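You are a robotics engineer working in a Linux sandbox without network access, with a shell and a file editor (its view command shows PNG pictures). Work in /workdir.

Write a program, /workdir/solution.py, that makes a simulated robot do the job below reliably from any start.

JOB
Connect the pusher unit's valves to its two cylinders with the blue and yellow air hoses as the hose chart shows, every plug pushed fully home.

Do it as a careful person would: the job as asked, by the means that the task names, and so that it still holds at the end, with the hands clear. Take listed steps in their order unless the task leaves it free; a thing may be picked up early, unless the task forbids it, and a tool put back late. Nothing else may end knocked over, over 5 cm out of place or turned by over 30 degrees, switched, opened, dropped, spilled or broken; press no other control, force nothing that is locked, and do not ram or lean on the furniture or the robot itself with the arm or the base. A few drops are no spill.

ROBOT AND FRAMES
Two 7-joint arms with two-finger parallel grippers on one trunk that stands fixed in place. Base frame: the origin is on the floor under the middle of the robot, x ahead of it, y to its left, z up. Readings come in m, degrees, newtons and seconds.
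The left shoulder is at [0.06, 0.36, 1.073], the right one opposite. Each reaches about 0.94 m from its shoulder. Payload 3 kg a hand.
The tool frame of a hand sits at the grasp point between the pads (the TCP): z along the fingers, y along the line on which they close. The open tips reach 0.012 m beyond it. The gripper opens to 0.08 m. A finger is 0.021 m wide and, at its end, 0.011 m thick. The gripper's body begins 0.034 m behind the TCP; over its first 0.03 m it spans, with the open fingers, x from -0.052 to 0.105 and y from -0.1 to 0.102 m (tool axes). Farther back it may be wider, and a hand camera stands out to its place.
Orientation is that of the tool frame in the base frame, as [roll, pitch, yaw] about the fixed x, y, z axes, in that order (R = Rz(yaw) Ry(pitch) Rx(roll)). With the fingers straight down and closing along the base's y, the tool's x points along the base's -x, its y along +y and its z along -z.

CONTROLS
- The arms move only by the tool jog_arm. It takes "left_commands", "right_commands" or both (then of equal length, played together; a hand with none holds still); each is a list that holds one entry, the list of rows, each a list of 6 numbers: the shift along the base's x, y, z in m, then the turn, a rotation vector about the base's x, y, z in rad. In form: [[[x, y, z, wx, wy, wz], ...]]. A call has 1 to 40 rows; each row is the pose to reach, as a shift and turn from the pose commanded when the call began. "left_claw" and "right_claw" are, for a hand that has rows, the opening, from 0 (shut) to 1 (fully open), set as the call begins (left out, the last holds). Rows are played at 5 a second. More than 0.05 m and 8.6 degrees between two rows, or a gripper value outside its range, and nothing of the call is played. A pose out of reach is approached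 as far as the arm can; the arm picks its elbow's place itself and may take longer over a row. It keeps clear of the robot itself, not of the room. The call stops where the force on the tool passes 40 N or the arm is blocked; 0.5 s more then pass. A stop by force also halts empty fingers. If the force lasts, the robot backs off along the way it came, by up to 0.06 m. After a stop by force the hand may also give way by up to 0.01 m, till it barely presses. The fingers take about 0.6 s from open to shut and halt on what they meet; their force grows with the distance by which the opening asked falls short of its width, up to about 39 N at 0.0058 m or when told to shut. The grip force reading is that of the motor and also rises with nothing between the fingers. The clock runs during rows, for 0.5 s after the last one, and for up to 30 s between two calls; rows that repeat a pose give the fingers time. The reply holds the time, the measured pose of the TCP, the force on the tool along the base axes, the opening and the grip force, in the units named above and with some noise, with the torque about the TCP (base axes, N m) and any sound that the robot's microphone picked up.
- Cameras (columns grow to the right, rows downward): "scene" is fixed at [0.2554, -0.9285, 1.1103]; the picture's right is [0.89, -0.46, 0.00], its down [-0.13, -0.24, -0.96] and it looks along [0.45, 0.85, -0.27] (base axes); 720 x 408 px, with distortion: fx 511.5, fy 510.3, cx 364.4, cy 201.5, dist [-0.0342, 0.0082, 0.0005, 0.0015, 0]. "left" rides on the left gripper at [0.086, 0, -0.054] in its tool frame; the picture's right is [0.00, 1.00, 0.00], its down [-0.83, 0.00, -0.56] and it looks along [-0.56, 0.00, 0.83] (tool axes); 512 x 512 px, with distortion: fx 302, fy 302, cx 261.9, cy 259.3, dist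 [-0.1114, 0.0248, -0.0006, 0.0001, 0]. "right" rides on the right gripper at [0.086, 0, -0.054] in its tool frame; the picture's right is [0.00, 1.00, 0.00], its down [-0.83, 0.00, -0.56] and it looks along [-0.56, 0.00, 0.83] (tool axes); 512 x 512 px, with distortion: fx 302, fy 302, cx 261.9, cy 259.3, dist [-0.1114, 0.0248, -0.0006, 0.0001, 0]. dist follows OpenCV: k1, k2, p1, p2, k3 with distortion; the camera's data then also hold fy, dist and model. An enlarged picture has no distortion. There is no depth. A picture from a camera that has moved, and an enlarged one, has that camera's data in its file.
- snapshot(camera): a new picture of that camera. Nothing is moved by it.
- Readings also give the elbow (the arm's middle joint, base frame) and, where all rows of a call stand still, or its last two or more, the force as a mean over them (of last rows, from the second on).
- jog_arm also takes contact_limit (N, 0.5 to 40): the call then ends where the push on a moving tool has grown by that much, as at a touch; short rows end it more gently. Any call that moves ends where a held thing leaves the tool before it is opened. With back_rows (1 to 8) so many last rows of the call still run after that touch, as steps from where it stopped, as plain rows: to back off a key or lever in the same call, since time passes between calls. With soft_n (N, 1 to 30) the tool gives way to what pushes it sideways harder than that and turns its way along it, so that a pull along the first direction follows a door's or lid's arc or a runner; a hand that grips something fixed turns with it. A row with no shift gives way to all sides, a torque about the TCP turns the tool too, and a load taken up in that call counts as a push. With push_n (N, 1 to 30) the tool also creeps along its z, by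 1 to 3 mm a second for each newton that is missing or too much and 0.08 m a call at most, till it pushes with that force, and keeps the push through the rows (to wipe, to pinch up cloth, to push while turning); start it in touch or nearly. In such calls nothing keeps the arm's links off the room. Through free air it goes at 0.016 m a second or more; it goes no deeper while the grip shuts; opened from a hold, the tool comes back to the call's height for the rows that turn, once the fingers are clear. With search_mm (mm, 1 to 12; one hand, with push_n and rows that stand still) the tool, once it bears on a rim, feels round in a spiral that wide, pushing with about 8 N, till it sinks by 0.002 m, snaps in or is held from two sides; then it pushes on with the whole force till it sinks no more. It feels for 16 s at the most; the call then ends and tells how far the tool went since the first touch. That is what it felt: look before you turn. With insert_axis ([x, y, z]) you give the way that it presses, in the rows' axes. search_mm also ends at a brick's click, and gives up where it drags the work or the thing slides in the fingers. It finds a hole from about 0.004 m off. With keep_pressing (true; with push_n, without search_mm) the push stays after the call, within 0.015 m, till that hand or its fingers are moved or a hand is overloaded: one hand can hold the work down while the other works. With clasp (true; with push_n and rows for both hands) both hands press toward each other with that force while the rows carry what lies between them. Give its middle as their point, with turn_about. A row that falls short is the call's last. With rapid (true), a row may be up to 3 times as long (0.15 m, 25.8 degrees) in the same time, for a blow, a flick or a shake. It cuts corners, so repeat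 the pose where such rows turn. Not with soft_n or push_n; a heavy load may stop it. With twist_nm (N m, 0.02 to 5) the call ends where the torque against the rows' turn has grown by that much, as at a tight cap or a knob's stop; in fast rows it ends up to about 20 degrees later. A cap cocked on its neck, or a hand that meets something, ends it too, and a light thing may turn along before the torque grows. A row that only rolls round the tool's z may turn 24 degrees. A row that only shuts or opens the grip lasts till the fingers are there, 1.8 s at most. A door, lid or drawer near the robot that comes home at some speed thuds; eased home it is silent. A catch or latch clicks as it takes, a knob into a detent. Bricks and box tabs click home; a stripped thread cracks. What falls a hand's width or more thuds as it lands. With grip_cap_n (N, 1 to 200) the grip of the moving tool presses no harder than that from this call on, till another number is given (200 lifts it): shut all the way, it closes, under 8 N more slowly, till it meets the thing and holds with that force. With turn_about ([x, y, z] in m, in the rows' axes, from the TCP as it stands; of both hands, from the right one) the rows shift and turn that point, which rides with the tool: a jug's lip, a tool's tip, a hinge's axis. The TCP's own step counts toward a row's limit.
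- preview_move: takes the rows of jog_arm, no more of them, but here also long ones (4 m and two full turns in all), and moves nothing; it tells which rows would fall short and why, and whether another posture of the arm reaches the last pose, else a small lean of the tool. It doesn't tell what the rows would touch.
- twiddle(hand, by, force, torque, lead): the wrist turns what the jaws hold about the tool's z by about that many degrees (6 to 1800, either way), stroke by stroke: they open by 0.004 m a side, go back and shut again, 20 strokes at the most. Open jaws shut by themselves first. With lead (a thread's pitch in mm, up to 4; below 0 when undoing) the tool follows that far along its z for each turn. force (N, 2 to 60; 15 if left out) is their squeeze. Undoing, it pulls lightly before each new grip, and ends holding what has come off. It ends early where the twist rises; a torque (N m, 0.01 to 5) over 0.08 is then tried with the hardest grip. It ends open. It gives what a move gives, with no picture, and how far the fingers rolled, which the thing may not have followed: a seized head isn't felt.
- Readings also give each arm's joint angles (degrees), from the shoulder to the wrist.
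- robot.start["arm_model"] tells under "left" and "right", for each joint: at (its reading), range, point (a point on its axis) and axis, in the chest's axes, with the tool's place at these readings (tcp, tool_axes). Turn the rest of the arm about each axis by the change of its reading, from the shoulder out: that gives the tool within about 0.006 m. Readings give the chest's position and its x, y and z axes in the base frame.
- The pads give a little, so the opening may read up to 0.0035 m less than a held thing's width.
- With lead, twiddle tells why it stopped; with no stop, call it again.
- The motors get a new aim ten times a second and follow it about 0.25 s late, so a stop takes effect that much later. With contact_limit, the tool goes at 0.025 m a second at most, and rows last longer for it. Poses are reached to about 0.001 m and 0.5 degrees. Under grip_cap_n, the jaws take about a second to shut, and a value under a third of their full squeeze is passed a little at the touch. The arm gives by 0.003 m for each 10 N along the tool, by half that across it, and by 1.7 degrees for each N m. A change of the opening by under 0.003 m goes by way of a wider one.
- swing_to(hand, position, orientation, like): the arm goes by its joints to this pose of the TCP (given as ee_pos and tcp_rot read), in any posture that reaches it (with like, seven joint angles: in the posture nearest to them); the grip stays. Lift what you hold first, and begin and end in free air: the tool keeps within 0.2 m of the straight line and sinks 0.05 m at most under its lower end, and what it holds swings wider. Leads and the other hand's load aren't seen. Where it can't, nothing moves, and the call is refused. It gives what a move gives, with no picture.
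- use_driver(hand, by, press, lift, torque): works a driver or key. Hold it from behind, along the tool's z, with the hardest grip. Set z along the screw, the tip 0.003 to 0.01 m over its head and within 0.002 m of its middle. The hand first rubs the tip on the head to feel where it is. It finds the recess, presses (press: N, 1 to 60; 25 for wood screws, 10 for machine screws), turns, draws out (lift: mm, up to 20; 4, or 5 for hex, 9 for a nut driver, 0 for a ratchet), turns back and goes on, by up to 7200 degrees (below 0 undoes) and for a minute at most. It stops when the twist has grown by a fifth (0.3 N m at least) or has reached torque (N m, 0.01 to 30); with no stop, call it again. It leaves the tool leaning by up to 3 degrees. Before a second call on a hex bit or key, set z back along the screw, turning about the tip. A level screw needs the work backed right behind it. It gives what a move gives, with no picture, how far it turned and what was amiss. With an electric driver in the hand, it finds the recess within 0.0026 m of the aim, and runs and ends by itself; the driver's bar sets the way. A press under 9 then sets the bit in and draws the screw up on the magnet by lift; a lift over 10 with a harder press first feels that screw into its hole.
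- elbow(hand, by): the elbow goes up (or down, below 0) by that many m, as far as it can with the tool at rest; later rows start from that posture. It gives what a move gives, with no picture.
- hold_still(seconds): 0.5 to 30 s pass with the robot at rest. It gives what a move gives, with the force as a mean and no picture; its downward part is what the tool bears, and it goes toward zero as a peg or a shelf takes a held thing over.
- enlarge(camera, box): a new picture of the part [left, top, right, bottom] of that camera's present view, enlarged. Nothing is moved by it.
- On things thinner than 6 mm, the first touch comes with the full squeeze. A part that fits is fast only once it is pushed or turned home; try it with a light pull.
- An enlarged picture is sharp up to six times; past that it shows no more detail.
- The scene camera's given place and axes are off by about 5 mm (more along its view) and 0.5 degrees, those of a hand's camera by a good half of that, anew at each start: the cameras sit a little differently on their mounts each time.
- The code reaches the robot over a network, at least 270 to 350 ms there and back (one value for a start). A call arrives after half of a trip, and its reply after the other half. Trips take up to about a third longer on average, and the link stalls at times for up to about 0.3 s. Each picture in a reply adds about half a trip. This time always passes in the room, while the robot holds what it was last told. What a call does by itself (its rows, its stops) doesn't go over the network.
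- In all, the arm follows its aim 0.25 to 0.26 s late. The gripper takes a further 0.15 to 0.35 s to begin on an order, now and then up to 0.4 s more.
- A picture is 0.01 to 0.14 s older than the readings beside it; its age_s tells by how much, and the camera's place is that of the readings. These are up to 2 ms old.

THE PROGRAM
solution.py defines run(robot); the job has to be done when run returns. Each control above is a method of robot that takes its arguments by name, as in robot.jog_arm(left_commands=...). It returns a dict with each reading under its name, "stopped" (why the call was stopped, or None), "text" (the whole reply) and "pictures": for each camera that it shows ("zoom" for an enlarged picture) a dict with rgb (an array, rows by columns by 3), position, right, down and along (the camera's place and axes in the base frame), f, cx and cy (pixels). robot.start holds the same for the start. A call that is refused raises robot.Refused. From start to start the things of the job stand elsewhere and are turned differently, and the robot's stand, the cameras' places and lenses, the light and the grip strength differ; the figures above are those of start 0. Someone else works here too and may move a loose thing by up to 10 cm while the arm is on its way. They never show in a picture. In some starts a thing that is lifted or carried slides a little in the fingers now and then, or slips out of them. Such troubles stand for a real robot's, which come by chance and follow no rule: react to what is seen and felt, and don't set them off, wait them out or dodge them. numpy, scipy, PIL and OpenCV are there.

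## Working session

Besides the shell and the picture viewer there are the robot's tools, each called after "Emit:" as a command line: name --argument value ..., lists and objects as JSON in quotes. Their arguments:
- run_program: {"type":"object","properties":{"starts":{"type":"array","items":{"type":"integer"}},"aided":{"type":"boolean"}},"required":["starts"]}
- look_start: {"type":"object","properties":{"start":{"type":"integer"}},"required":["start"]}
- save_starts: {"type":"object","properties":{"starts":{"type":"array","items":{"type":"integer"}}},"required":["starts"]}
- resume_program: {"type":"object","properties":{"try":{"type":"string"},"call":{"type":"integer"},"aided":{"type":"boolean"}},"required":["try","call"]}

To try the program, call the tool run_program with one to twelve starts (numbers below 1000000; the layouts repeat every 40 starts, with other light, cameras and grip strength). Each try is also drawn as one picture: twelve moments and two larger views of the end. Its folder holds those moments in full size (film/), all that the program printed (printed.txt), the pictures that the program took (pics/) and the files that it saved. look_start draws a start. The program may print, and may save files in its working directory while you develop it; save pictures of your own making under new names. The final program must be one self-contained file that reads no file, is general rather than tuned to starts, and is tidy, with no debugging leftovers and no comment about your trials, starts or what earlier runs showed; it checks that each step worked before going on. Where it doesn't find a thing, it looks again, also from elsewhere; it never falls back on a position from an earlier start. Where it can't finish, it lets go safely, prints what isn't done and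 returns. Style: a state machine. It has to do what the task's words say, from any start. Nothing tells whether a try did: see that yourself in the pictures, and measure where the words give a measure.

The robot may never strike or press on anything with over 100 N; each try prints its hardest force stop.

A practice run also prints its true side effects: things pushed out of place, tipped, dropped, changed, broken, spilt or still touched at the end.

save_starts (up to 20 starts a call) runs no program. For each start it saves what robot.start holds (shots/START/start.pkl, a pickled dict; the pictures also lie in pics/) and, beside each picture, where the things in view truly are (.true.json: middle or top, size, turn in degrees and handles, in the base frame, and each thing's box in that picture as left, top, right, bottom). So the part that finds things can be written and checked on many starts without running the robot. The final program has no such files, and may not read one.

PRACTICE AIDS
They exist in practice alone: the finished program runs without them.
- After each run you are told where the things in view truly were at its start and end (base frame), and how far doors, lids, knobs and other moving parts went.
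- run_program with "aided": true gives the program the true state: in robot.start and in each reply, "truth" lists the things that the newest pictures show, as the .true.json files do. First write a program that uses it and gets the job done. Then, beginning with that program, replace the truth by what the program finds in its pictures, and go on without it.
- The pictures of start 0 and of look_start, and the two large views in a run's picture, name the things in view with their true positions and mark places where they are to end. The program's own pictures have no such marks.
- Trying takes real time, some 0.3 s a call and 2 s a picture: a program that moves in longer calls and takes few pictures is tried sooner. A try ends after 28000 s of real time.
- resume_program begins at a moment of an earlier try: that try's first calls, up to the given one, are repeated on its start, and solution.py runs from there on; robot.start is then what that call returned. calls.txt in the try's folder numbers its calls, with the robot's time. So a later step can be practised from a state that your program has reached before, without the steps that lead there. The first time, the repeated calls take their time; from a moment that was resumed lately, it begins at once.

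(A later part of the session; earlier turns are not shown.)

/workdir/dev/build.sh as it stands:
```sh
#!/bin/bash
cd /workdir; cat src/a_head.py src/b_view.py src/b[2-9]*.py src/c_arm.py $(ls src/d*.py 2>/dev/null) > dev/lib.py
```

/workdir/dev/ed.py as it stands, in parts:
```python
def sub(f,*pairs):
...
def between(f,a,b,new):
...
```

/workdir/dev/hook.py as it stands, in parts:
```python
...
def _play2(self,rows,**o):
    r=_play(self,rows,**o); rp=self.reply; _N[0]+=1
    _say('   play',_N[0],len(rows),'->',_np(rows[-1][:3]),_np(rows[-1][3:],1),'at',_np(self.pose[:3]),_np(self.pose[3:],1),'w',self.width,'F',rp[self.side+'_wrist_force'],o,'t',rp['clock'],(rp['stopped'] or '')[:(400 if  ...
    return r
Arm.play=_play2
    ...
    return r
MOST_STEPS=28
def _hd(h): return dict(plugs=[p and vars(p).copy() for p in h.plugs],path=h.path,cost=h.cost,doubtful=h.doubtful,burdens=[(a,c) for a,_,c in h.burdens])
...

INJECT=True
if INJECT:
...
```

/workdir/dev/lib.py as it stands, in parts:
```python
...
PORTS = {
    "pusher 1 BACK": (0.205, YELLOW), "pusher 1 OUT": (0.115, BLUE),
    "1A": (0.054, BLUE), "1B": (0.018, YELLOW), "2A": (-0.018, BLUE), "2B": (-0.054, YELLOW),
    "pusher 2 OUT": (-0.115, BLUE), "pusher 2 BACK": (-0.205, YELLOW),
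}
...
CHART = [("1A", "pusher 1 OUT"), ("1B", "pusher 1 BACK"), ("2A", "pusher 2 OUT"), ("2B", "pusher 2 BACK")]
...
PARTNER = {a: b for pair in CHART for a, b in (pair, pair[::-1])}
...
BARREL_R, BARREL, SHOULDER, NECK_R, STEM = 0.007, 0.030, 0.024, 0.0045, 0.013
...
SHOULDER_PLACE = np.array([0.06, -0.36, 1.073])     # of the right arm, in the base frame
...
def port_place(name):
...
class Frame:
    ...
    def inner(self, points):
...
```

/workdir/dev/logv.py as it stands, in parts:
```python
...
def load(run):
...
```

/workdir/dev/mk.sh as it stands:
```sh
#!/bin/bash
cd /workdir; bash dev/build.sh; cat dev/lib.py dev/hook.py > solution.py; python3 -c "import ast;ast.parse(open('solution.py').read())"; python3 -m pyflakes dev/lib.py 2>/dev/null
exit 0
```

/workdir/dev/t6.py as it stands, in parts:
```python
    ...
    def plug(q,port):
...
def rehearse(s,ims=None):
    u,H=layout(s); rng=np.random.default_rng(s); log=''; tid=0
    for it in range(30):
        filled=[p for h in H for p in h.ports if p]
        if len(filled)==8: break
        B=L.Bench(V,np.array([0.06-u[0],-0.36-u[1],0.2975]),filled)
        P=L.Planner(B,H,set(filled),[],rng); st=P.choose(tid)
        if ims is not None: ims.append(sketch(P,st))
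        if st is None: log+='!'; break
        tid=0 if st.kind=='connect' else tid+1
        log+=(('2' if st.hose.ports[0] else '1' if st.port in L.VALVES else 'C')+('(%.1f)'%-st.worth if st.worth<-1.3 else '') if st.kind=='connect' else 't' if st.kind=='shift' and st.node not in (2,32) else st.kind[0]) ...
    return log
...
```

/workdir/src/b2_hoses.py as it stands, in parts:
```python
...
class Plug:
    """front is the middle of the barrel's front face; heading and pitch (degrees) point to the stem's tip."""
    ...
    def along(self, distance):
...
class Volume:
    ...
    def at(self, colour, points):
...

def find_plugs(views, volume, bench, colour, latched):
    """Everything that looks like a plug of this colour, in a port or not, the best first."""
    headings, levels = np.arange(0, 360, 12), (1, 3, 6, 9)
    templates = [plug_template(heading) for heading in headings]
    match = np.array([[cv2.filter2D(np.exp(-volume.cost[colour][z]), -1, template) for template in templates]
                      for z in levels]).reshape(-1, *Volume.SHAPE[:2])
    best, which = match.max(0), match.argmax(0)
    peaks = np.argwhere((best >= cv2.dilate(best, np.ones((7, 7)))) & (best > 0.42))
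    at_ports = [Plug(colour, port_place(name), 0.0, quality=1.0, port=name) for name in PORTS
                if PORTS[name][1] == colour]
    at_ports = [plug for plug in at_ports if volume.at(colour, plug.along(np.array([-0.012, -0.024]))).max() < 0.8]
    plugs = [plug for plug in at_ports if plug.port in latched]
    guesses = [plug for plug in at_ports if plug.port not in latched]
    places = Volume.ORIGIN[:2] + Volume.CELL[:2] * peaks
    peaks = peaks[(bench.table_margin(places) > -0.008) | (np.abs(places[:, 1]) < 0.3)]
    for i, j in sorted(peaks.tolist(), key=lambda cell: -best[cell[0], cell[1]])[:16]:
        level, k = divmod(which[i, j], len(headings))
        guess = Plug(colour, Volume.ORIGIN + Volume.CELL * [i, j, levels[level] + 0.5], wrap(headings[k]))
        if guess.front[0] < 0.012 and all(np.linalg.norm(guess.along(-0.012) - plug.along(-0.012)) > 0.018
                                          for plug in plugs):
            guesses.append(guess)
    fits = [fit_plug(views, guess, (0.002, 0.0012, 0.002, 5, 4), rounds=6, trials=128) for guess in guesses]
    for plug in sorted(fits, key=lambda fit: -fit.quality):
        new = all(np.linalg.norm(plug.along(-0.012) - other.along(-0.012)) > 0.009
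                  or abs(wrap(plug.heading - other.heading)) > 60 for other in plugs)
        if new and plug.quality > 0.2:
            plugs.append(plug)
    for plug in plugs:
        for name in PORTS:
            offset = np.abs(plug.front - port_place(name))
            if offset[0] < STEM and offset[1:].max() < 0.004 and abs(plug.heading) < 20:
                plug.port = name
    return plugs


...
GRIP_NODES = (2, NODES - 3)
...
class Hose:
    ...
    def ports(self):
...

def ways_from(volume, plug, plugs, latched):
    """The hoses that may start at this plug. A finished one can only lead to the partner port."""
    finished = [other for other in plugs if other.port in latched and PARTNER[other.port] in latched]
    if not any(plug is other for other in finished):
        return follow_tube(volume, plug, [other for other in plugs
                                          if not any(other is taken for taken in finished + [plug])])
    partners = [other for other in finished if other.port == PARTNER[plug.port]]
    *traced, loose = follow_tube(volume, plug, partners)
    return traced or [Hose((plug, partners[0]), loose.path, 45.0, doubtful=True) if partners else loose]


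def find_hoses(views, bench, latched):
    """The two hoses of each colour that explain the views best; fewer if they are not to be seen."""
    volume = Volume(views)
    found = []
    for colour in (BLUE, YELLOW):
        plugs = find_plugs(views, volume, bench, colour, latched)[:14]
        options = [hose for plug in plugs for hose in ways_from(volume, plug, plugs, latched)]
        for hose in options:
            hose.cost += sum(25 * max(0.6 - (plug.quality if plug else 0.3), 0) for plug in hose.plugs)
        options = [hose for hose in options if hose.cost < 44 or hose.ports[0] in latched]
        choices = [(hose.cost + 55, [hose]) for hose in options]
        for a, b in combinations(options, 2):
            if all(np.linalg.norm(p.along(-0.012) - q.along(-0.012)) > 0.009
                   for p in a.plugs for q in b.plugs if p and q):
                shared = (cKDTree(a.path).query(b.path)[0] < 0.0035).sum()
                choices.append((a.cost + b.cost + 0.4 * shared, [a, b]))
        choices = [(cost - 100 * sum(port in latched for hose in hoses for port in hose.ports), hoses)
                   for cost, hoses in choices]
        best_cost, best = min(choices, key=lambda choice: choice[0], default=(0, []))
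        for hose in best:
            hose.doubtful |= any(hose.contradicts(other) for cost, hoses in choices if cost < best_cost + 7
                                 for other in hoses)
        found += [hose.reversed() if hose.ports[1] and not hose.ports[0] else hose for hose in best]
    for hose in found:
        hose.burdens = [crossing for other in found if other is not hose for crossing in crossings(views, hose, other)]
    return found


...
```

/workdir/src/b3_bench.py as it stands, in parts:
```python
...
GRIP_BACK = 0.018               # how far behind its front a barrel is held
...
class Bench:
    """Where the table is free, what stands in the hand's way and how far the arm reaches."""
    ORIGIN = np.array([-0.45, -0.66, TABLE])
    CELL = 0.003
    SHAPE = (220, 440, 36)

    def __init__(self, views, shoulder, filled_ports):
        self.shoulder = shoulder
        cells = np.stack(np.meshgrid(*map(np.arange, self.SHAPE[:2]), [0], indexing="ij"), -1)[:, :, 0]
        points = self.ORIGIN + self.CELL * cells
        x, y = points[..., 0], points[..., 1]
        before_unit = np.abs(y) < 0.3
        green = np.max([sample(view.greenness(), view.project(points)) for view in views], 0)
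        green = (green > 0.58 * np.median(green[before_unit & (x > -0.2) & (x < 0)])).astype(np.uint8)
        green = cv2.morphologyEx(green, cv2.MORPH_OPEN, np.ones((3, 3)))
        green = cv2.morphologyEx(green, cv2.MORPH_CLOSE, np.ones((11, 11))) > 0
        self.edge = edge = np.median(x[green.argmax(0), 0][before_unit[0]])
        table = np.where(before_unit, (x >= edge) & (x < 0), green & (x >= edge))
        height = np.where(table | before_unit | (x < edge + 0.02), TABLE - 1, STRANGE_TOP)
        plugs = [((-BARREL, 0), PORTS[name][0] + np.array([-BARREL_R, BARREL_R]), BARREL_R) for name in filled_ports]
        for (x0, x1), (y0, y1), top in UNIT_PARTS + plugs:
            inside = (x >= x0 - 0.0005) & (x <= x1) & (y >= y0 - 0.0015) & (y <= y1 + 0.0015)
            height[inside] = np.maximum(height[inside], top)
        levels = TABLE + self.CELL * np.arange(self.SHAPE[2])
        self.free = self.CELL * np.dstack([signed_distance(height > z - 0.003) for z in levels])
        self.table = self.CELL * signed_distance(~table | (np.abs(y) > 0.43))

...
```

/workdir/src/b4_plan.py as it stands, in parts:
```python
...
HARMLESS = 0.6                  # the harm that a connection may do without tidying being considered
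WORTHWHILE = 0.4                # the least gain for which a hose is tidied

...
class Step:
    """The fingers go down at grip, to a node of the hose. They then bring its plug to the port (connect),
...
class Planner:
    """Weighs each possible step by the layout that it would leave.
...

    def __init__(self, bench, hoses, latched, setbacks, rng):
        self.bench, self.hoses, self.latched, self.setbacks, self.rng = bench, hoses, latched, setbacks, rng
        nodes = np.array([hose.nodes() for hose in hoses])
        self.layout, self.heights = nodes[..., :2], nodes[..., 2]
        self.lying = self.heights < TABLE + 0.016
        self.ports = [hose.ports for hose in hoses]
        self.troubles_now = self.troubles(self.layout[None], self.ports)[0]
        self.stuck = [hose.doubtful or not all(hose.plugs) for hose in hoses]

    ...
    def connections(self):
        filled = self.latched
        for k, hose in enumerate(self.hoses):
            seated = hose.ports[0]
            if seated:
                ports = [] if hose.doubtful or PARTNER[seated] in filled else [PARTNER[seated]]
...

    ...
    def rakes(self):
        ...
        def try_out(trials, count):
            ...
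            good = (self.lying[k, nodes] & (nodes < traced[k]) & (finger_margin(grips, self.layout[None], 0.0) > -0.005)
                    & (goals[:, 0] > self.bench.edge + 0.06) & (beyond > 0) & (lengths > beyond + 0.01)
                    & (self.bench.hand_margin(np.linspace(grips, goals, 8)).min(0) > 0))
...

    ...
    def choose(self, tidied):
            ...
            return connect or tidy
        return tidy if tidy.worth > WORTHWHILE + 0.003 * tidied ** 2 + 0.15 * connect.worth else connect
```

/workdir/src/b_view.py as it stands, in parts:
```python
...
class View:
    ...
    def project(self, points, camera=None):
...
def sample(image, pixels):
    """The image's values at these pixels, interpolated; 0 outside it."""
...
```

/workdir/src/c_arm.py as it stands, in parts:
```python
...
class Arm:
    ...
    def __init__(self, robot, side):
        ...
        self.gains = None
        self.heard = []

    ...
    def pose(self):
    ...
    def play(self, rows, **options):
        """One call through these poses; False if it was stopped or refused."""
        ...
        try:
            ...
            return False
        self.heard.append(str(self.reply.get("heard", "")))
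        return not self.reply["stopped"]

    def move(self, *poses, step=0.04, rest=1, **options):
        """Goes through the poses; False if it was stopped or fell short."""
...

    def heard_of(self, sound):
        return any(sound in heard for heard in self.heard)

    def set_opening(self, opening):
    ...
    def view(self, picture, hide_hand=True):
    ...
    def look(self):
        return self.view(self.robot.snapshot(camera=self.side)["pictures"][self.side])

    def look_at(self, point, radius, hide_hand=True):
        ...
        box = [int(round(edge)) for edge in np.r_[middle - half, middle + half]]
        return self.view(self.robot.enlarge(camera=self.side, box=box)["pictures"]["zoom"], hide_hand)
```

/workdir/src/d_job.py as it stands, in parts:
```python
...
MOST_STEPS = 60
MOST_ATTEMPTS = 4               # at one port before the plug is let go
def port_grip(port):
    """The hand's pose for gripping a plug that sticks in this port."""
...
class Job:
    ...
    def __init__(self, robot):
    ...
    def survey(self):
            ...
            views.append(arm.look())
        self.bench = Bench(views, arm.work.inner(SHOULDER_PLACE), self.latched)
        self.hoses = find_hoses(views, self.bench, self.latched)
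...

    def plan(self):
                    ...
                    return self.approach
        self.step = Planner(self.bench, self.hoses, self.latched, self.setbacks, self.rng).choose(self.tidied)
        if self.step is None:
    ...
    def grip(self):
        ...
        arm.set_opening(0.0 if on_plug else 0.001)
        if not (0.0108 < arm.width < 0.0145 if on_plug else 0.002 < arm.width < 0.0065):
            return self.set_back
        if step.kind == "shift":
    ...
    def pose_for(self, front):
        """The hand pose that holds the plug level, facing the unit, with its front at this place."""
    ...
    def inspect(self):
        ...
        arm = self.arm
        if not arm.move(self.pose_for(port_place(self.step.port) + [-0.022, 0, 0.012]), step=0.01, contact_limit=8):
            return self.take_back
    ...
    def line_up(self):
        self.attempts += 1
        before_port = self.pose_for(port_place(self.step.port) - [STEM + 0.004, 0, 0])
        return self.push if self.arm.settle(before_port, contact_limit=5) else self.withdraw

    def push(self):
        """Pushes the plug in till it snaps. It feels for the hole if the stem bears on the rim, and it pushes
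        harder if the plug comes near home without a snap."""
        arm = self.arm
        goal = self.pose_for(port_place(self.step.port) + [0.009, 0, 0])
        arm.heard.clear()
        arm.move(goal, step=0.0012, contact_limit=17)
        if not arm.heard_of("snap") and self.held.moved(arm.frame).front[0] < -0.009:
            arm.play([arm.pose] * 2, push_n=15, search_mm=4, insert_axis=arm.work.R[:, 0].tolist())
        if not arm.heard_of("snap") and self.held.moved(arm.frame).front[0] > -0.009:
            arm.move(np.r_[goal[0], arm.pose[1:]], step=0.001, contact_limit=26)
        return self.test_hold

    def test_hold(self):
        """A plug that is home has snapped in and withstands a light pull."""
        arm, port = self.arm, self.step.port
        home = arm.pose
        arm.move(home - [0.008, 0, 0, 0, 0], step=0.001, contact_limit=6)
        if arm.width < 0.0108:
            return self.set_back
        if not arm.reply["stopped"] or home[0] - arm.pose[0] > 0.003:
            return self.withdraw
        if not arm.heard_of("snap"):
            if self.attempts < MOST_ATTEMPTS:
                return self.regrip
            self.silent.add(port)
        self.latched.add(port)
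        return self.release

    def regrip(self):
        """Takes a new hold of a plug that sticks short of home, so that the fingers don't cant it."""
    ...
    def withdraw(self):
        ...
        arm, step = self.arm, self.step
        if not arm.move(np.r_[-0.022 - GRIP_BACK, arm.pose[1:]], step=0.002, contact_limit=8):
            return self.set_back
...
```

```bash
cd /workdir && cat > /tmp/e.py <<'E'
import sys; sys.path.insert(0,'dev')
from ed import *
f='src/b2_hoses.py'
sub(f,('''def find_plugs(views, volume, bench, colour, latched):
''','''def filled_ports(views):
    """The ports from which a barrel is seen to stick out."""
    filled = set()
    for name, (_, colour) in PORTS.items():
        barrel = Plug(colour, port_place(name), 0.0).along(np.linspace(-0.008, -0.026, 5))
        seen = np.array([sample(view.clear, view.project(barrel)) for view in views])
        coloured = np.array([sample(view.masks[colour], view.project(barrel)) for view in views])
        if np.median((seen * coloured).sum(0) / (seen.sum(0) + 0.15)) > 0.45:
            filled.add(name)
    return filled


def find_plugs(views, volume, bench, colour):
'''),
('''    at_ports = [Plug(colour, port_place(name), 0.0, quality=1.0, port=name) for name in PORTS
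                if PORTS[name][1] == colour]
    at_ports = [plug for plug in at_ports if volume.at(colour, plug.along(np.array([-0.012, -0.024]))).max() < 0.8]
    plugs = [plug for plug in at_ports if plug.port in latched]
    guesses = [plug for plug in at_ports if plug.port not in latched]
''','''    plugs = [Plug(colour, port_place(name), 0.0, quality=1.0, port=name) for name in PORTS
             if PORTS[name][1] == colour and name in bench.filled]
    guesses = []
'''),
('''    for plug in plugs:
        for name in PORTS:
            offset = np.abs(plug.front - port_place(name))
            if offset[0] < STEM and offset[1:].max() < 0.004 and abs(plug.heading) < 20:
                plug.port = name
    return plugs''','''    return plugs'''),
('''        if new and plug.quality > 0.2:''','''        taken = any(other.port and np.linalg.norm(plug.along(-0.012) - other.along(-0.016)) < 0.014 for other in plugs)
        if new and not taken and plug.quality > 0.2:'''),
('def ways_from(volume, plug, plugs, latched):','def ways_from(volume, plug, plugs, filled):'),
('if other.port in latched and PARTNER[other.port] in latched]','if other.port and PARTNER[other.port] in filled]'),
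('def find_hoses(views, bench, latched):','def find_hoses(views, bench):'),
('find_plugs(views, volume, bench, colour, latched)[:14]','find_plugs(views, volume, bench, colour)[:14]'),
('ways_from(volume, plug, plugs, latched)]','ways_from(volume, plug, plugs, bench.filled)]'),
('hose.cost < 44 or hose.ports[0] in latched]','hose.cost < 44 or hose.ports[0]]'),
('sum(port in latched for hose in hoses for port in hose.ports)','sum(bool(port) for hose in hoses for port in hose.ports)'),
)
sub('src/b3_bench.py',('''    def __init__(self, views, shoulder, filled_ports):
        self.shoulder = shoulder
''','''    def __init__(self, views, shoulder, filled):
        self.shoulder, self.filled = shoulder, filled
'''),('for name in filled_ports]','for name in filled]'),
('"""Where the table is free, what stands in the hand\'s way and how far the arm reaches."""','"""Where the table is free, which ports are filled, what stands in the hand\'s way and how far the arm reaches."""'))
sub('src/b4_plan.py',('''    def __init__(self, bench, hoses, latched, setbacks, rng):
        self.bench, self.hoses, self.latched, self.setbacks, self.rng = bench, hoses, latched, setbacks, rng
''','''    def __init__(self, bench, hoses, setbacks, rng):
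        self.bench, self.hoses, self.setbacks, self.rng = bench, hoses, setbacks, rng
'''),('filled = self.latched','filled = self.bench.filled'),
('self.bench.edge + 0.06) & (beyond','self.bench.edge + 0.08) & (beyond'),
('return tidy if tidy.worth > WORTHWHILE + 0.003 * tidied ** 2 + 0.15 * connect.worth else connect',
 'return tidy if tidy.worth > WORTHWHILE + 0.005 * tidied ** 2 + max(0.1 * connect.worth, -0.2) else connect'),
('WORTHWHILE = 0.4 ','WORTHWHILE = 0.5 '))
f='src/c_arm.py'
sub(f,('''        self.heard.append(str(self.reply.get("heard", "")))
        return not''','''        self.listen(self.reply)
        return not'''),
('''    def heard_of(self, sound):
        return any(sound in heard for heard in self.heard)
''','''    def listen(self, reply):
        self.heard += str(reply.get("heard", ""))
        return reply
'''),('self.heard = []','self.heard = ""'),
('return self.view(self.robot.snapshot(camera=self.side)["pictures"][self.side])','return self.view(self.listen(self.robot.snapshot(camera=self.side))["pictures"][self.side])'),
('self.view(self.robot.enlarge(camera=self.side, box=box)["pictures"]["zoom"], hide_hand)','self.view(self.listen(self.robot.enlarge(camera=self.side, box=box))["pictures"]["zoom"], hide_hand)'))
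f='src/d_job.py'
between(f,'        self.bench = Bench(views','        self.step = Planner','''        self.bench = Bench(views, arm.work.inner(SHOULDER_PLACE), filled_ports(views))
        self.hoses = find_hoses(views, self.bench)
        whole = len(self.hoses) == len(CHART) and self.latched <= self.bench.filled
        traced = all(all(hose.plugs) and not (hose.doubtful and all(hose.ports)) for hose in self.hoses)
        if self.relooks < (3 if not whole else 1 if not traced else 0):
            self.relooks += 1
            return self.survey
        if "pop" in arm.heard and self.latched <= self.bench.filled:
            self.latched.clear()        # some plug has come unlatched without leaving its port
        self.latched &= self.bench.filled
        self.relooks, arm.heard = 0, ""
        return self.plan

    def plan(self):
        self.steps += 1
        self.attempts = 0
        if all(set(hose.ports) <= self.latched for hose in self.hoses) or self.steps > MOST_STEPS:
            return self.finish
        for hose in self.hoses:
            for port, node in zip(hose.ports, GRIP_NODES):
                if port and port not in self.latched:
                    self.step = Step("reseat", hose, node, port_grip(port), port=port)
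                    return self.approach
''')
sub(f,('self.hoses, self.latched, self.setbacks','self.hoses, self.setbacks'),
('''        if not (0.0108 < arm.width < 0.0145 if on_plug else 0.002 < arm.width < 0.0065):
''','''        if not (0.002 if step.kind == "shift" else 0.0108) < arm.width < (0.0145 if on_plug else 0.0065):
'''),
('''        before_port = self.pose_for(port_place(self.step.port) - [STEM + 0.004, 0, 0])
''','''        before_port = self.pose_for(port_place(self.step.port) - [STEM + 0.009, 0, 0])
'''),
('port_place(self.step.port) + [-0.022, 0, 0.012]','port_place(self.step.port) + [-0.028, 0, 0.012]'),
('np.r_[-0.022 - GRIP_BACK, arm.pose[1:]]','np.r_[-0.028 - GRIP_BACK, arm.pose[1:]]'))
between(f,'    def push(self):','    def regrip(self):','''    def push(self):
        """Pushes the plug in till it snaps; failing that, feels for the way in and pushes harder."""
        arm = self.arm
        arm.heard = ""
        arm.move(self.pose_for(port_place(self.step.port) + [0.009, 0, 0]), step=0.0012, contact_limit=17)
        if "snap" not in arm.heard:
            arm.play([arm.pose] * 2, push_n=24, search_mm=4, insert_axis=arm.work.R[:, 0].tolist())
        return self.test_hold

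    def test_hold(self):
        """A plug that is home has snapped in and withstands a light pull."""
        arm, port = self.arm, self.step.port
        home = arm.pose
        arm.move(home - [0.014, 0, 0, 0, 0], step=0.0008, contact_limit=5)
        sounds, arm.heard = arm.heard, ""
        if arm.width < 0.0108:
            return self.set_back
        if not arm.reply["stopped"] or home[0] - arm.pose[0] > 0.003:
            return self.withdraw
        if "snap" in sounds and "pop" not in sounds.rpartition("snap")[2]:
            self.silent.discard(port)
        elif self.attempts < MOST_ATTEMPTS:
            return self.regrip
        else:
            self.silent.add(port)
        self.latched.add(port)
        return self.release

''')
sub('dev/hook.py',('INJECT=True','INJECT=False'),('MOST_STEPS=28','MOST_STEPS=45'),('[:(400 if "search_mm" in o else 40)],rp["text"][-400:].replace("\\n"," ") if "search_mm" in o else ""','[:100]'))
sub('dev/t6.py',('filled)\n        P=L.Planner(B,H,set(filled),[],rng)','set(filled))\n        P=L.Planner(B,H,[],rng)'))
E
python3 /tmp/e.py && bash dev/mk.sh && cat > dev/t10.py <<'E'
# re-run perception on logged surveys and compare
import sys,time; sys.path.insert(0,'dev')
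from logv import *
run=sys.argv[1]; LOG,view,fs=load(run); S=[e for e in LOG if e[0]=='survey']
for k in map(int,sys.argv[2:]):
    e=S[k]; V=[view(i) for i in range(e[1]-4,e[1])]
    B=L.Bench(V,np.array([-0.735,-0.2,0.2975]),L.filled_ports(V)); H=L.find_hoses(V,B)
    print(k,len(B.filled),[(h.colour,h.ports,int(h.cost),h.doubtful,all(h.plugs)) for h in H])
E
OMP_NUM_THREADS=1 python3 dev/t10.py runs/015_start16 0 14 24 25 26 & OMP_NUM_THREADS=1 python3 dev/t10.py runs/015_start3 -1 -3 -8; wait
```

```text
-1 8 [(0, ('1A', 'pusher 1 OUT'), 17, False, True), (0, ('pusher 2 OUT', '2A'), 11, False, True), (1, ('pusher 1 BACK', '1B'), 14, False, True), (1, ('pusher 2 BACK', '2B'), 14, False, True)]
-3 7 [(0, ('1A', 'pusher 1 OUT'), 17, False, True), (0, ('2A', None), 7, False, True), (1, ('1B', 'pusher 1 BACK'), 14, False, True), (1, ('2B', 'pusher 2 BACK'), 13, False, True)]
-8 3 [(0, ('2A', None), 8, False, True), (0, (None, None), 6, False, True), (1, ('2B', 'pusher 2 BACK'), 12, False, True), (1, (None, None), 11, False, True)]
0 0 [(0, (None, None), 5, False, True), (0, (None, None), 8, False, True), (1, (None, None), 4, False, True), (1, (None, None), 4, False, True)]
14 4 [(0, (None, None), 5, False, True), (0, (None, None), 13, False, True), (1, ('1B', 'pusher 1 BACK'), 6, False, True), (1, ('pusher 2 BACK', '2B'), 7, False, True)]
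24 5 [(0, (None, None), 5, False, True), (0, ('2A', None), 7, False, True), (1, ('1B', 'pusher 1 BACK'), 7, False, True), (1, ('2B', 'pusher 2 BACK'), 13, False, True)]
25 5 [(0, ('2A', None), 7, False, True), (0, (None, None), 5, False, True), (1, ('1B', 'pusher 1 BACK'), 6, False, True), (1, ('pusher 2 BACK', '2B'), 12, False, True)]
26 4 [(0, (None, None), 5, False, True), (0, (None, None), 5, False, True), (1, ('1B', 'pusher 1 BACK'), 7, False, True), (1, ('2B', 'pusher 2 BACK'), 8, False, True)]
```

Emit:
run_program --starts '[18,20,22,23,24,25,26,27,28,29]'

```text
start 18: the program ran to its end; ended at 1028 s after 390 calls; force stops 0; side effects: none; picture: runs/016_start18/film.png
truly, at the start (base frame, m): blue air hose middle [0.585, -0.063, 0.743]; blue hose plug middle [0.599, 0.129, 0.747], turned 176.0 degrees; blue hose plug middle [0.573, -0.254, 0.747], turned -4.0 degrees; yellow air hose middle [0.767, -0.15, 0.743]; yellow hose plug middle [0.772, 0.042, 0.747], turned 179.0 degrees; yellow hose plug middle [0.764, -0.342, 0.747], turned -1.0 degrees; blue air hose middle [0.675, -0.215, 0.743]; blue hose plug middle [0.676, -0.023, 0.747], turned -180.0 degrees; blue hose plug middle [0.676, -0.407, 0.747], turned 0.0 degrees; yellow air hose middle [0.746, -0.258, 0.743]; yellow hose plug middle [0.728, -0.067, 0.747], turned -174.0 degrees; yellow hose plug middle [0.766, -0.449, 0.747], turned 6.0 degrees; guide pillar middle [0.7, 0.225, 0.784], turned 0.0 degrees; guide pillar middle [0.75, 0.225, 0.784], turned 0.0 degrees; guide pillar middle [0.8, 0.225, 0.784], turned 0.0 degrees; thick guide pillar middle [0.85, 0.225, 0.784], turned 0.0 degrees
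truly, at the end (base frame, m): blue air hose middle [0.686, -0.094, 0.759]; blue hose plug middle [0.787, -0.065, 0.776], turned 78.0 degrees; blue hose plug middle [0.787, -0.126, 0.776], turned 93.0 degrees; yellow air hose middle [0.695, -0.069, 0.764]; yellow hose plug middle [0.787, 0.025, 0.776], turned 89.0 degrees; yellow hose plug middle [0.787, -0.162, 0.776], turned 90.0 degrees; blue air hose middle [0.687, -0.248, 0.759]; blue hose plug middle [0.787, -0.198, 0.776], turned -88.0 degrees; blue hose plug middle [0.787, -0.295, 0.776], turned -90.0 degrees; yellow air hose middle [0.69, -0.309, 0.761]; yellow hose plug middle [0.787, -0.234, 0.776], turned -88.0 degrees; yellow hose plug middle [0.787, -0.385, 0.776], turned -91.0 degrees; guide pillar middle [0.7, 0.225, 0.784], turned 0.0 degrees; guide pillar middle [0.75, 0.225, 0.784], turned 0.0 degrees; guide pillar middle [0.8, 0.225, 0.784], turned 0.0 degrees; thick guide pillar middle [0.85, 0.225, 0.784], turned 0.0 degrees
Done: 1A to pusher 1 OUT.
Done: 1B to pusher 1 BACK.
Done: 2A to pusher 2 OUT.
Done: 2B to pusher 2 BACK.
 rake 1A 1OUT? rake shift shift rake shift shift 1B 1BACK shift rake 2A 2OUT 2B 2BACK | real 1531

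start 20: the program ran to its end; ended at 1234 s after 476 calls; force stops 0; side effects: none; picture: runs/016_start20/film.png
truly, at the start (base frame, m): blue air hose middle [0.601, -0.059, 0.743]; blue hose plug middle [0.612, 0.133, 0.747], turned 177.0 degrees; blue hose plug middle [0.592, -0.25, 0.747], turned -3.0 degrees; yellow air hose middle [0.613, -0.189, 0.743]; yellow hose plug middle [0.627, 0.002, 0.747], turned 176.0 degrees; yellow hose plug middle [0.602, -0.381, 0.747], turned -4.0 degrees; blue air hose middle [0.746, -0.269, 0.743]; blue hose plug middle [0.73, -0.077, 0.747], turned -175.0 degrees; blue hose plug middle [0.763, -0.46, 0.747], turned 5.0 degrees; yellow air hose middle [0.744, -0.135, 0.743]; yellow hose plug middle [0.73, 0.056, 0.747], turned -176.0 degrees; yellow hose plug middle [0.76, -0.327, 0.747], turned 5.0 degrees; guide pillar middle [0.7, 0.225, 0.784], turned 0.0 degrees; guide pillar middle [0.75, 0.225, 0.784], turned 0.0 degrees; guide pillar middle [0.8, 0.225, 0.784], turned 0.0 degrees; thick guide pillar middle [0.85, 0.225, 0.784], turned 0.0 degrees
truly, at the end (base frame, m): blue air hose middle [0.719, -0.14, 0.79]; blue hose plug middle [0.787, -0.065, 0.776], turned -90.0 degrees; blue hose plug middle [0.787, -0.126, 0.776], turned -89.0 degrees; yellow air hose middle [0.69, -0.31, 0.76]; yellow hose plug middle [0.787, -0.234, 0.776], turned -90.0 degrees; yellow hose plug middle [0.787, -0.385, 0.776], turned -91.0 degrees; blue air hose middle [0.689, -0.248, 0.764]; blue hose plug middle [0.787, -0.198, 0.776], turned 90.0 degrees; blue hose plug middle [0.787, -0.295, 0.776], turned 90.0 degrees; yellow air hose middle [0.695, -0.068, 0.759]; yellow hose plug middle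 [0.787, 0.025, 0.776], turned 21.0 degrees; yellow hose plug middle [0.787, -0.162, 0.776], turned 92.0 degrees; bronze filter middle [0.705, -0.62, 0.757], turned 0.0 degrees; bronze filter middle [0.755, -0.62, 0.757], turned 0.0 degrees; bronze filter middle [0.805, -0.62, 0.757], turned 0.0 degrees
Plugged in, but not confirmed: the hose from 1A to pusher 1 OUT.
Done: 1B to pusher 1 BACK.
Done: 2A to pusher 2 OUT.
Done: 2B to pusher 2 BACK.
 rake shift shift shift 2BACK shift 1B 1BACK shift 1OUT 1A 2OUT? rake shift shift shift shift 2B shift 2A[test_hold>regr]? | real 1832

start 22: the program ran to its end; ended at 1055 s after 393 calls; force stops 0; side effects: none; picture: runs/016_start22/film.png
truly, at the start (base frame, m): blue air hose middle [0.575, -0.198, 0.743]; blue hose plug middle [0.578, -0.006, 0.747], turned 179.0 degrees; blue hose plug middle [0.573, -0.39, 0.747], turned -1.0 degrees; yellow air hose middle [0.712, -0.083, 0.743]; yellow hose plug middle [0.663, 0.103, 0.747], turned -165.0 degrees; yellow hose plug middle [0.762, -0.268, 0.747], turned 14.0 degrees; blue air hose middle [0.645, -0.262, 0.743]; blue hose plug middle [0.679, -0.073, 0.747], turned 170.0 degrees; blue hose plug middle [0.613, -0.451, 0.747], turned -10.0 degrees; yellow air hose middle [0.721, -0.278, 0.744]; yellow hose plug middle [0.736, -0.087, 0.747], turned -169.0 degrees; yellow hose plug middle [0.714, -0.47, 0.747], turned -2.0 degrees; guide pillar middle [0.7, 0.225, 0.784], turned 0.0 degrees; guide pillar middle [0.75, 0.225, 0.784], turned 0.0 degrees; guide pillar middle [0.8, 0.225, 0.784], turned 0.0 degrees; thick guide pillar middle [0.85, 0.225, 0.784], turned 0.0 degrees
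truly, at the end (base frame, m): blue air hose middle [0.686, -0.095, 0.759]; blue hose plug middle [0.787, -0.065, 0.776], turned 79.0 degrees; blue hose plug middle [0.787, -0.126, 0.776], turned 93.0 degrees; yellow air hose middle [0.695, -0.069, 0.758]; yellow hose plug middle [0.787, 0.025, 0.775], turned -68.0 degrees; yellow hose plug middle [0.787, -0.162, 0.776], turned 95.0 degrees; blue air hose middle [0.687, -0.246, 0.759]; blue hose plug middle [0.787, -0.198, 0.776], turned -87.0 degrees; blue hose plug middle [0.787, -0.295, 0.775], turned -94.0 degrees; yellow air hose middle [0.691, -0.309, 0.758]; yellow hose plug middle [0.787, -0.234, 0.776], turned 89.0 degrees; guide pillar middle [0.7, 0.225, 0.784], turned 0.0 degrees; guide pillar middle [0.75, 0.225, 0.784], turned 0.0 degrees; guide pillar middle [0.8, 0.225, 0.784], turned 0.0 degrees; thick guide pillar middle [0.85, 0.225, 0.784], turned 0.0 degrees; cavity insert middle [0.62, 0.315, 0.752], turned 6.0 degrees
Done: 1A to pusher 1 OUT.
Done: 1B to pusher 1 BACK.
Done: 2A to pusher 2 OUT.
Done: 2B to pusher 2 BACK.
 rake shift shift shift shift shift 1A shift shift shift 1B rake 2B 2A 2BACK 1OUT 1BACK 2OUT | real 1566

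start 23: the program ran to its end; ended at 920 s after 347 calls; force stops 0; side effects: none; picture: runs/016_start23/film.png
truly, at the start (base frame, m): blue air hose middle [0.708, -0.093, 0.744]; blue hose plug middle [0.661, 0.093, 0.747], turned -169.0 degrees; blue hose plug middle [0.766, -0.276, 0.747], turned 1.0 degrees; yellow air hose middle [0.651, -0.258, 0.743]; yellow hose plug middle [0.638, -0.067, 0.747], turned -176.0 degrees; yellow hose plug middle [0.665, -0.45, 0.747], turned 4.0 degrees; blue air hose middle [0.761, -0.255, 0.744]; blue hose plug middle [0.785, -0.066, 0.747], turned 168.0 degrees; blue hose plug middle [0.773, -0.446, 0.747], turned 7.0 degrees; yellow air hose middle [0.701, -0.073, 0.746]; yellow hose plug middle [0.737, 0.115, 0.747], turned -15.0 degrees; yellow hose plug middle [0.668, -0.262, 0.747], turned 171.0 degrees; guide pillar middle [0.7, 0.225, 0.784], turned 0.0 degrees; guide pillar middle [0.75, 0.225, 0.784], turned 0.0 degrees; cavity insert middle [0.62, 0.315, 0.752], turned 6.0 degrees; guide pillar middle [0.8, 0.225, 0.784], turned 0.0 degrees
truly, at the end (base frame, m): blue air hose middle [0.686, -0.094, 0.76]; blue hose plug middle [0.787, -0.065, 0.776], turned -90.0 degrees; blue hose plug middle [0.787, -0.126, 0.776], turned -90.0 degrees; yellow air hose middle [0.691, -0.309, 0.758]; yellow hose plug middle [0.787, -0.234, 0.776], turned -88.0 degrees; yellow hose plug middle [0.787, -0.385, 0.776], turned -93.0 degrees; blue air hose middle [0.687, -0.245, 0.76]; blue hose plug middle [0.787, -0.198, 0.776], turned -87.0 degrees; blue hose plug middle [0.787, -0.295, 0.775], turned -94.0 degrees; yellow air hose middle [0.694, -0.069, 0.759]; yellow hose plug middle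 [0.787, 0.025, 0.775], turned -89.0 degrees; yellow hose plug middle [0.787, -0.162, 0.776], turned -90.0 degrees; bronze filter middle [0.705, -0.62, 0.757], turned 0.0 degrees; bronze filter middle [0.755, -0.62, 0.757], turned 0.0 degrees; bronze filter middle [0.805, -0.62, 0.757], turned 0.0 degrees
Done: 1A to pusher 1 OUT.
Done: 1B to pusher 1 BACK.
Done: 2A to pusher 2 OUT.
Done: 2B to pusher 2 BACK.
 rake shift shift 2A shift 2B 2BACK shift rake shift 1A 1OUT 1B 2OUT 1BACK | real 1323

start 24: the program ran to its end; ended at 2428 s after 935 calls; force stops 0; side effects: none; picture: runs/016_start24/film.png
truly, at the start (base frame, m): blue air hose middle [0.607, -0.074, 0.743]; blue hose plug middle [0.632, 0.117, 0.747], turned 173.0 degrees; blue hose plug middle [0.585, -0.264, 0.747], turned -7.0 degrees; yellow air hose middle [0.689, -0.269, 0.745]; yellow hose plug middle [0.764, -0.092, 0.747], turned 165.0 degrees; yellow hose plug middle [0.621, -0.448, 0.747], turned -20.0 degrees; blue air hose middle [0.675, -0.2, 0.745]; blue hose plug middle [0.67, -0.008, 0.747], turned -2.0 degrees; blue hose plug middle [0.681, -0.392, 0.747], turned -175.0 degrees; yellow air hose middle [0.718, -0.177, 0.743]; yellow hose plug middle [0.735, 0.014, 0.747], turned 172.0 degrees; yellow hose plug middle [0.705, -0.369, 0.747], turned -6.0 degrees; guide pillar middle [0.7, 0.225, 0.784], turned 0.0 degrees; guide pillar middle [0.75, 0.225, 0.784], turned 0.0 degrees; guide pillar middle [0.8, 0.225, 0.784], turned 0.0 degrees; thick guide pillar middle [0.85, 0.225, 0.784], turned 0.0 degrees
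truly, at the end (base frame, m): blue air hose middle [0.686, -0.095, 0.759]; blue hose plug middle [0.787, -0.065, 0.776], turned 86.0 degrees; blue hose plug middle [0.787, -0.126, 0.776], turned 95.0 degrees; yellow air hose middle [0.705, -0.336, 0.76]; yellow hose plug middle [0.787, -0.234, 0.776], turned -90.0 degrees; yellow hose plug middle [0.786, -0.385, 0.776], turned -90.0 degrees; blue air hose middle [0.714, -0.211, 0.76]; blue hose plug middle [0.787, -0.198, 0.775], turned 89.0 degrees; blue hose plug middle [0.787, -0.295, 0.776], turned 90.0 degrees; yellow air hose middle [0.694, -0.069, 0.764]; yellow hose plug middle [0.787, 0.025, 0.776], turned 87.0 degrees; yellow hose plug middle [0.787, -0.162, 0.776], turned 93.0 degrees; bronze filter middle [0.705, -0.62, 0.757], turned 0.0 degrees; bronze filter middle [0.755, -0.62, 0.757], turned 0.0 degrees; bronze filter middle [0.805, -0.62, 0.757], turned 0.0 degrees
Done: 1A to pusher 1 OUT.
Done: 1B to pusher 1 BACK.
Plugged in, but not confirmed: the hose from 2A to pusher 2 OUT.
Done: 2B to pusher 2 BACK.
 rake shift shift shift shift 1A 1OUT shift shift rake shift 2BACK shift shift shift? 1B? 1BACK? rake shift 2OUT shift? shift? shift? shift? shift? shift? shift? shift? shift? shift? shift shift shift shift? shift shift 2A? 2B? | real 3352

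start 25: the program ran to its end; ended at 997 s after 372 calls; force stops 0; side effects: none; picture: runs/016_start25/film.png
truly, at the start (base frame, m): blue air hose middle [0.643, -0.068, 0.743]; blue hose plug middle [0.693, 0.118, 0.747], turned 166.0 degrees; blue hose plug middle [0.596, -0.254, 0.747], turned -13.0 degrees; yellow air hose middle [0.653, -0.248, 0.747]; yellow hose plug middle [0.619, -0.059, 0.747], turned 9.0 degrees; yellow hose plug middle [0.678, -0.438, 0.747], turned -171.0 degrees; blue air hose middle [0.656, -0.259, 0.744]; blue hose plug middle [0.677, -0.068, 0.747], turned -2.0 degrees; blue hose plug middle [0.616, -0.446, 0.747], turned 169.0 degrees; yellow air hose middle [0.741, -0.186, 0.743]; yellow hose plug middle [0.741, 0.006, 0.747], turned -180.0 degrees; yellow hose plug middle [0.742, -0.378, 0.747], turned 0.0 degrees; guide pillar middle [0.7, 0.225, 0.784], turned 0.0 degrees; guide pillar middle [0.75, 0.225, 0.784], turned 0.0 degrees; cavity insert middle [0.62, 0.315, 0.752], turned 6.0 degrees; guide pillar middle [0.8, 0.225, 0.784], turned 0.0 degrees
truly, at the end (base frame, m): blue air hose middle [0.687, -0.095, 0.76]; blue hose plug middle [0.787, -0.065, 0.776], turned 89.0 degrees; blue hose plug middle [0.787, -0.126, 0.776], turned 90.0 degrees; yellow air hose middle [0.691, -0.309, 0.759]; yellow hose plug middle [0.787, -0.234, 0.776], turned 86.0 degrees; yellow hose plug middle [0.787, -0.385, 0.776], turned -82.0 degrees; blue air hose middle [0.687, -0.246, 0.76]; blue hose plug middle [0.787, -0.198, 0.776], turned 86.0 degrees; blue hose plug middle [0.787, -0.295, 0.776], turned -87.0 degrees; yellow air hose middle [0.695, -0.069, 0.759]; yellow hose plug middle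 [0.787, 0.025, 0.776], turned -90.0 degrees; yellow hose plug middle [0.787, -0.162, 0.776], turned -94.0 degrees; bronze filter middle [0.705, -0.62, 0.757], turned 0.0 degrees; bronze filter middle [0.755, -0.62, 0.757], turned 0.0 degrees; bronze filter middle [0.805, -0.62, 0.757], turned 0.0 degrees; pick head body middle [0.625, -0.78, 0.769], turned -84.0 degrees
Done: 1A to pusher 1 OUT.
Done: 1B to pusher 1 BACK.
Done: 2A to pusher 2 OUT.
Done: 2B to pusher 2 BACK.
 rake shift shift shift shift rake shift 2B shift 1B 2A 1BACK 2OUT 2BACK 1A 1OUT | real 1436

start 26: the program ran to its end; ended at 2097 s after 776 calls; force stops 0; side effects: none; picture: runs/016_start26/film.png
truly, at the start (base frame, m): blue air hose middle [0.585, -0.153, 0.743]; blue hose plug middle [0.581, 0.038, 0.747], turned -179.0 degrees; blue hose plug middle [0.591, -0.345, 0.747], turned 2.0 degrees; yellow air hose middle [0.648, -0.294, 0.743]; yellow hose plug middle [0.647, -0.102, 0.747], turned -179.0 degrees; yellow hose plug middle [0.651, -0.486, 0.747], turned 1.0 degrees; blue air hose middle [0.675, -0.078, 0.743]; blue hose plug middle [0.69, 0.113, 0.747], turned 176.0 degrees; blue hose plug middle [0.662, -0.27, 0.747], turned -4.0 degrees; yellow air hose middle [0.731, -0.116, 0.743]; yellow hose plug middle [0.731, 0.076, 0.747], turned -180.0 degrees; yellow hose plug middle [0.733, -0.308, 0.747], turned 0.0 degrees; guide pillar middle [0.7, 0.225, 0.784], turned 0.0 degrees; guide pillar middle [0.75, 0.225, 0.784], turned 0.0 degrees; cavity insert middle [0.62, 0.315, 0.752], turned 6.0 degrees; guide pillar middle [0.8, 0.225, 0.784], turned 0.0 degrees
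truly, at the end (base frame, m): blue air hose middle [0.688, -0.244, 0.758]; blue hose plug middle [0.787, -0.198, 0.776], turned 85.0 degrees; blue hose plug middle [0.787, -0.295, 0.776], turned 121.0 degrees; yellow air hose middle [0.69, -0.31, 0.761]; yellow hose plug middle [0.787, -0.234, 0.776], turned 70.0 degrees; yellow hose plug middle [0.787, -0.385, 0.776], turned -98.0 degrees; blue air hose middle [0.686, -0.095, 0.76]; blue hose plug middle [0.787, -0.065, 0.776], turned -88.0 degrees; blue hose plug middle [0.787, -0.126, 0.776], turned -90.0 degrees; yellow air hose middle [0.695, -0.068, 0.758]; yellow hose plug middle [0.787, 0.025, 0.775], turned -88.0 degrees; yellow hose plug middle [0.787, -0.162, 0.776], turned -92.0 degrees; guide pillar middle [0.7, 0.225, 0.784], turned 0.0 degrees; guide pillar middle [0.75, 0.225, 0.784], turned 0.0 degrees; guide pillar middle [0.8, 0.225, 0.784], turned 0.0 degrees; thick guide pillar middle [0.85, 0.225, 0.784], turned 0.0 degrees
Done: 1A to pusher 1 OUT.
Done: 1B to pusher 1 BACK.
Done: 2A to pusher 2 OUT.
Done: 2B to pusher 2 BACK.
 shift rake shift 1B rake shift shift shift 2A shift[grip>set_] shift 2B shift shift 1A rake rake 1OUT[test_hold>with][test_hold>with][test_hold>with][test_hold>with][withdraw>take] shift 1OUT 1BACK rake rake shift shift shift shift shift shift shift shift shift shift shift 2BACK 2OUT | real 2815

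start 27: the program ran to its end; ended at 1208 s after 453 calls; force stops 1, the hardest at 40 N; side effects: none; picture: runs/016_start27/film.png
truly, at the start (base frame, m): blue air hose middle [0.612, -0.064, 0.743]; blue hose plug middle [0.633, 0.126, 0.747], turned 174.0 degrees; blue hose plug middle [0.592, -0.255, 0.747], turned -6.0 degrees; yellow air hose middle [0.607, -0.262, 0.743]; yellow hose plug middle [0.627, -0.071, 0.747], turned 174.0 degrees; yellow hose plug middle [0.589, -0.453, 0.747], turned -6.0 degrees; blue air hose middle [0.708, -0.252, 0.743]; blue hose plug middle [0.756, -0.066, 0.747], turned 168.0 degrees; blue hose plug middle [0.662, -0.438, 0.747], turned -12.0 degrees; yellow air hose middle [0.709, -0.11, 0.745]; yellow hose plug middle [0.71, 0.081, 0.747], turned 179.0 degrees; yellow hose plug middle [0.734, -0.3, 0.747], turned 12.0 degrees; guide pillar middle [0.7, 0.225, 0.784], turned 0.0 degrees; guide pillar middle [0.75, 0.225, 0.784], turned 0.0 degrees; cavity insert middle [0.62, 0.315, 0.752], turned 6.0 degrees; guide pillar middle [0.8, 0.225, 0.784], turned 0.0 degrees
truly, at the end (base frame, m): blue air hose middle [0.686, -0.094, 0.759]; blue hose plug middle [0.787, -0.065, 0.776], turned -89.0 degrees; blue hose plug middle [0.787, -0.126, 0.776], turned -91.0 degrees; yellow air hose middle [0.691, -0.31, 0.759]; yellow hose plug middle [0.787, -0.234, 0.776], turned -90.0 degrees; yellow hose plug middle [0.787, -0.385, 0.776], turned -90.0 degrees; blue air hose middle [0.687, -0.246, 0.76]; blue hose plug middle [0.787, -0.198, 0.776], turned -90.0 degrees; blue hose plug middle [0.787, -0.295, 0.776], turned -94.0 degrees; yellow air hose middle [0.694, -0.069, 0.764];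 yellow hose plug middle [0.787, 0.025, 0.776], turned 65.0 degrees; yellow hose plug middle [0.787, -0.162, 0.776], turned 91.0 degrees; bronze filter middle [0.705, -0.62, 0.757], turned 0.0 degrees; bronze filter middle [0.755, -0.62, 0.757], turned 0.0 degrees; bronze filter middle [0.805, -0.62, 0.757], turned 0.0 degrees
Done: 1A to pusher 1 OUT.
Done: 1B to pusher 1 BACK.
Done: 2A to pusher 2 OUT.
Done: 2B to pusher 2 BACK.
 rake shift shift shift shift 1A shift rake 2BACK shift 2B 1OUT shift shift shift shift 2A 2OUT 1B 1BACK | real 1709

start 28: the program ran to its end; ended at 2662 s after 975 calls; force stops 0; side effects: none; picture: runs/016_start28/film.png
truly, at the start (base frame, m): blue air hose middle [0.587, -0.222, 0.743]; blue hose plug middle [0.597, -0.03, 0.747], turned 177.0 degrees; blue hose plug middle [0.58, -0.414, 0.747], turned -3.0 degrees; yellow air hose middle [0.727, -0.02, 0.745]; yellow hose plug middle [0.772, 0.166, 0.747], turned -12.0 degrees; yellow hose plug middle [0.662, -0.2, 0.747], turned 161.0 degrees; blue air hose middle [0.706, -0.035, 0.743]; blue hose plug middle [0.655, 0.15, 0.747], turned -168.0 degrees; blue hose plug middle [0.786, -0.208, 0.747], turned 29.0 degrees; yellow air hose middle [0.658, -0.08, 0.743]; yellow hose plug middle [0.613, 0.105, 0.747], turned -174.0 degrees; yellow hose plug middle [0.75, -0.245, 0.747], turned 39.0 degrees; guide pillar middle [0.7, 0.275, 0.784], turned 0.0 degrees; guide pillar middle [0.75, 0.275, 0.784], turned 0.0 degrees; guide pillar middle [0.8, 0.275, 0.784], turned 0.0 degrees; thick guide pillar middle [0.85, 0.275, 0.784], turned 0.0 degrees
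truly, at the end (base frame, m): blue air hose middle [0.691, -0.213, 0.759]; blue hose plug middle [0.787, -0.148, 0.776], turned 89.0 degrees; blue hose plug middle [0.787, -0.245, 0.776], turned 91.0 degrees; yellow air hose middle [0.696, -0.015, 0.759]; yellow hose plug middle [0.787, 0.075, 0.776], turned 86.0 degrees; yellow hose plug middle [0.787, -0.112, 0.776], turned -115.0 degrees; blue air hose middle [0.686, -0.045, 0.759]; blue hose plug middle [0.787, -0.015, 0.776], turned -89.0 degrees; blue hose plug middle [0.787, -0.076, 0.776], turned -91.0 degrees; yellow air hose middle [0.691, -0.259, 0.761]; yellow hose plug middle [0.787, -0.184, 0.776], turned 89.0 degrees; yellow hose plug middle [0.787, -0.335, 0.776], turned 92.0 degrees; guide pillar middle [0.7, 0.275, 0.784], turned 0.0 degrees; guide pillar middle [0.75, 0.275, 0.784], turned 0.0 degrees; guide pillar middle [0.8, 0.275, 0.784], turned 0.0 degrees; thick guide pillar middle [0.85, 0.275, 0.784], turned 0.0 degrees
Done: 1A to pusher 1 OUT.
Done: 1B to pusher 1 BACK.
Done: 2A to pusher 2 OUT.
Done: 2B to pusher 2 BACK.
 rake shift shift rake 1BACK shift[grip>set_] 2OUT? shift? shift? shift? shift? shift? shift shift shift shift shift shift shift shift shift shift? shift? shift shift 1B shift shift shift shift shift shift shift rake shift shift shift shift 2B 2BACK shift 1A 1OUT 2A | real 3792

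start 29: the program ran to its end; ended at 2279 s after 803 calls; force stops 0; side effects: air hose3 a on the floor; air hose3 b on the floor; picture: runs/016_start29/film.png
truly, at the start (base frame, m): blue air hose middle [0.597, -0.093, 0.743]; blue hose plug middle [0.597, 0.099, 0.747], turned -180.0 degrees; blue hose plug middle [0.599, -0.285, 0.747], turned 0.0 degrees; yellow air hose middle [0.74, -0.255, 0.744]; yellow hose plug middle [0.722, -0.065, 0.747], turned 9.0 degrees; yellow hose plug middle [0.73, -0.446, 0.747], turned 176.0 degrees; blue air hose middle [0.657, -0.05, 0.743]; blue hose plug middle [0.657, 0.142, 0.747], turned -180.0 degrees; blue hose plug middle [0.659, -0.242, 0.747], turned 0.0 degrees; yellow air hose middle [0.76, -0.102, 0.743]; yellow hose plug middle [0.77, 0.09, 0.747], turned 178.0 degrees; yellow hose plug middle [0.753, -0.293, 0.747], turned -2.0 degrees; guide pillar middle [0.7, 0.275, 0.784], turned 0.0 degrees; guide pillar middle [0.75, 0.275, 0.784], turned 0.0 degrees; guide pillar middle [0.8, 0.275, 0.784], turned 0.0 degrees; thick guide pillar middle [0.85, 0.275, 0.784], turned 0.0 degrees
truly, at the end (base frame, m): blue air hose middle [0.687, -0.196, 0.759]; blue hose plug middle [0.787, -0.148, 0.776], turned -89.0 degrees; blue hose plug middle [0.787, -0.245, 0.776], turned -90.0 degrees; yellow air hose middle [0.693, -0.02, 0.778]; yellow hose plug middle [0.787, 0.075, 0.776], turned -92.0 degrees; yellow hose plug middle [0.787, -0.112, 0.776], turned -90.0 degrees; blue air hose middle [0.686, -0.05, 0.766]; blue hose plug middle [0.786, -0.015, 0.776], turned -89.0 degrees; blue hose plug middle [0.787, -0.076, 0.776], turned -91.0 degrees; yellow air hose middle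 [0.414, 0.277, 0.004]; yellow hose plug middle [0.283, 0.139, 0.007], turned 141.0 degrees; yellow hose plug middle [0.568, 0.391, 0.007], turned -56.0 degrees; guide pillar middle [0.7, 0.275, 0.784], turned 0.0 degrees; guide pillar middle [0.75, 0.275, 0.784], turned 0.0 degrees; guide pillar middle [0.8, 0.275, 0.784], turned 0.0 degrees; thick guide pillar middle [0.85, 0.275, 0.784], turned 0.0 degrees
Plugged in, but not confirmed: the hose from 1A to pusher 1 OUT.
Done: 1B to pusher 1 BACK.
Done: 2A to pusher 2 OUT.
Not done: the hose from 2B to pusher 2 BACK.
 rake shift shift shift shift 2A 2OUT[inspect>take] 1OUT shift shift? shift? shift? shift??? shift?? shift[approach>set_]? shift? shift? shift? 1A?? shift? 2OUT[inspect>take]??? shift? shift? 2OUT??? 1B?? shift? 1BACK??? | real 3228
```

```bash
cd /workdir && OMP_NUM_THREADS=1 python3 dev/logv.py runs/016_start29 0 19 && cp dev/m.png dev/m0.png && OMP_NUM_THREADS=1 python3 dev/logv.py runs/016_start28 0 35; grep -n "thud\|pop" runs/016_*/log.txt | cut -c1-130
```

```text
runs/016_start29/log.txt:328:   play 211 10 -> [-0.1684, 0.1898, 0.11] [-62.1, 20.1] at [-0.169, 0.1902, 0.1097] [-62.0, 20.0] w 0
```

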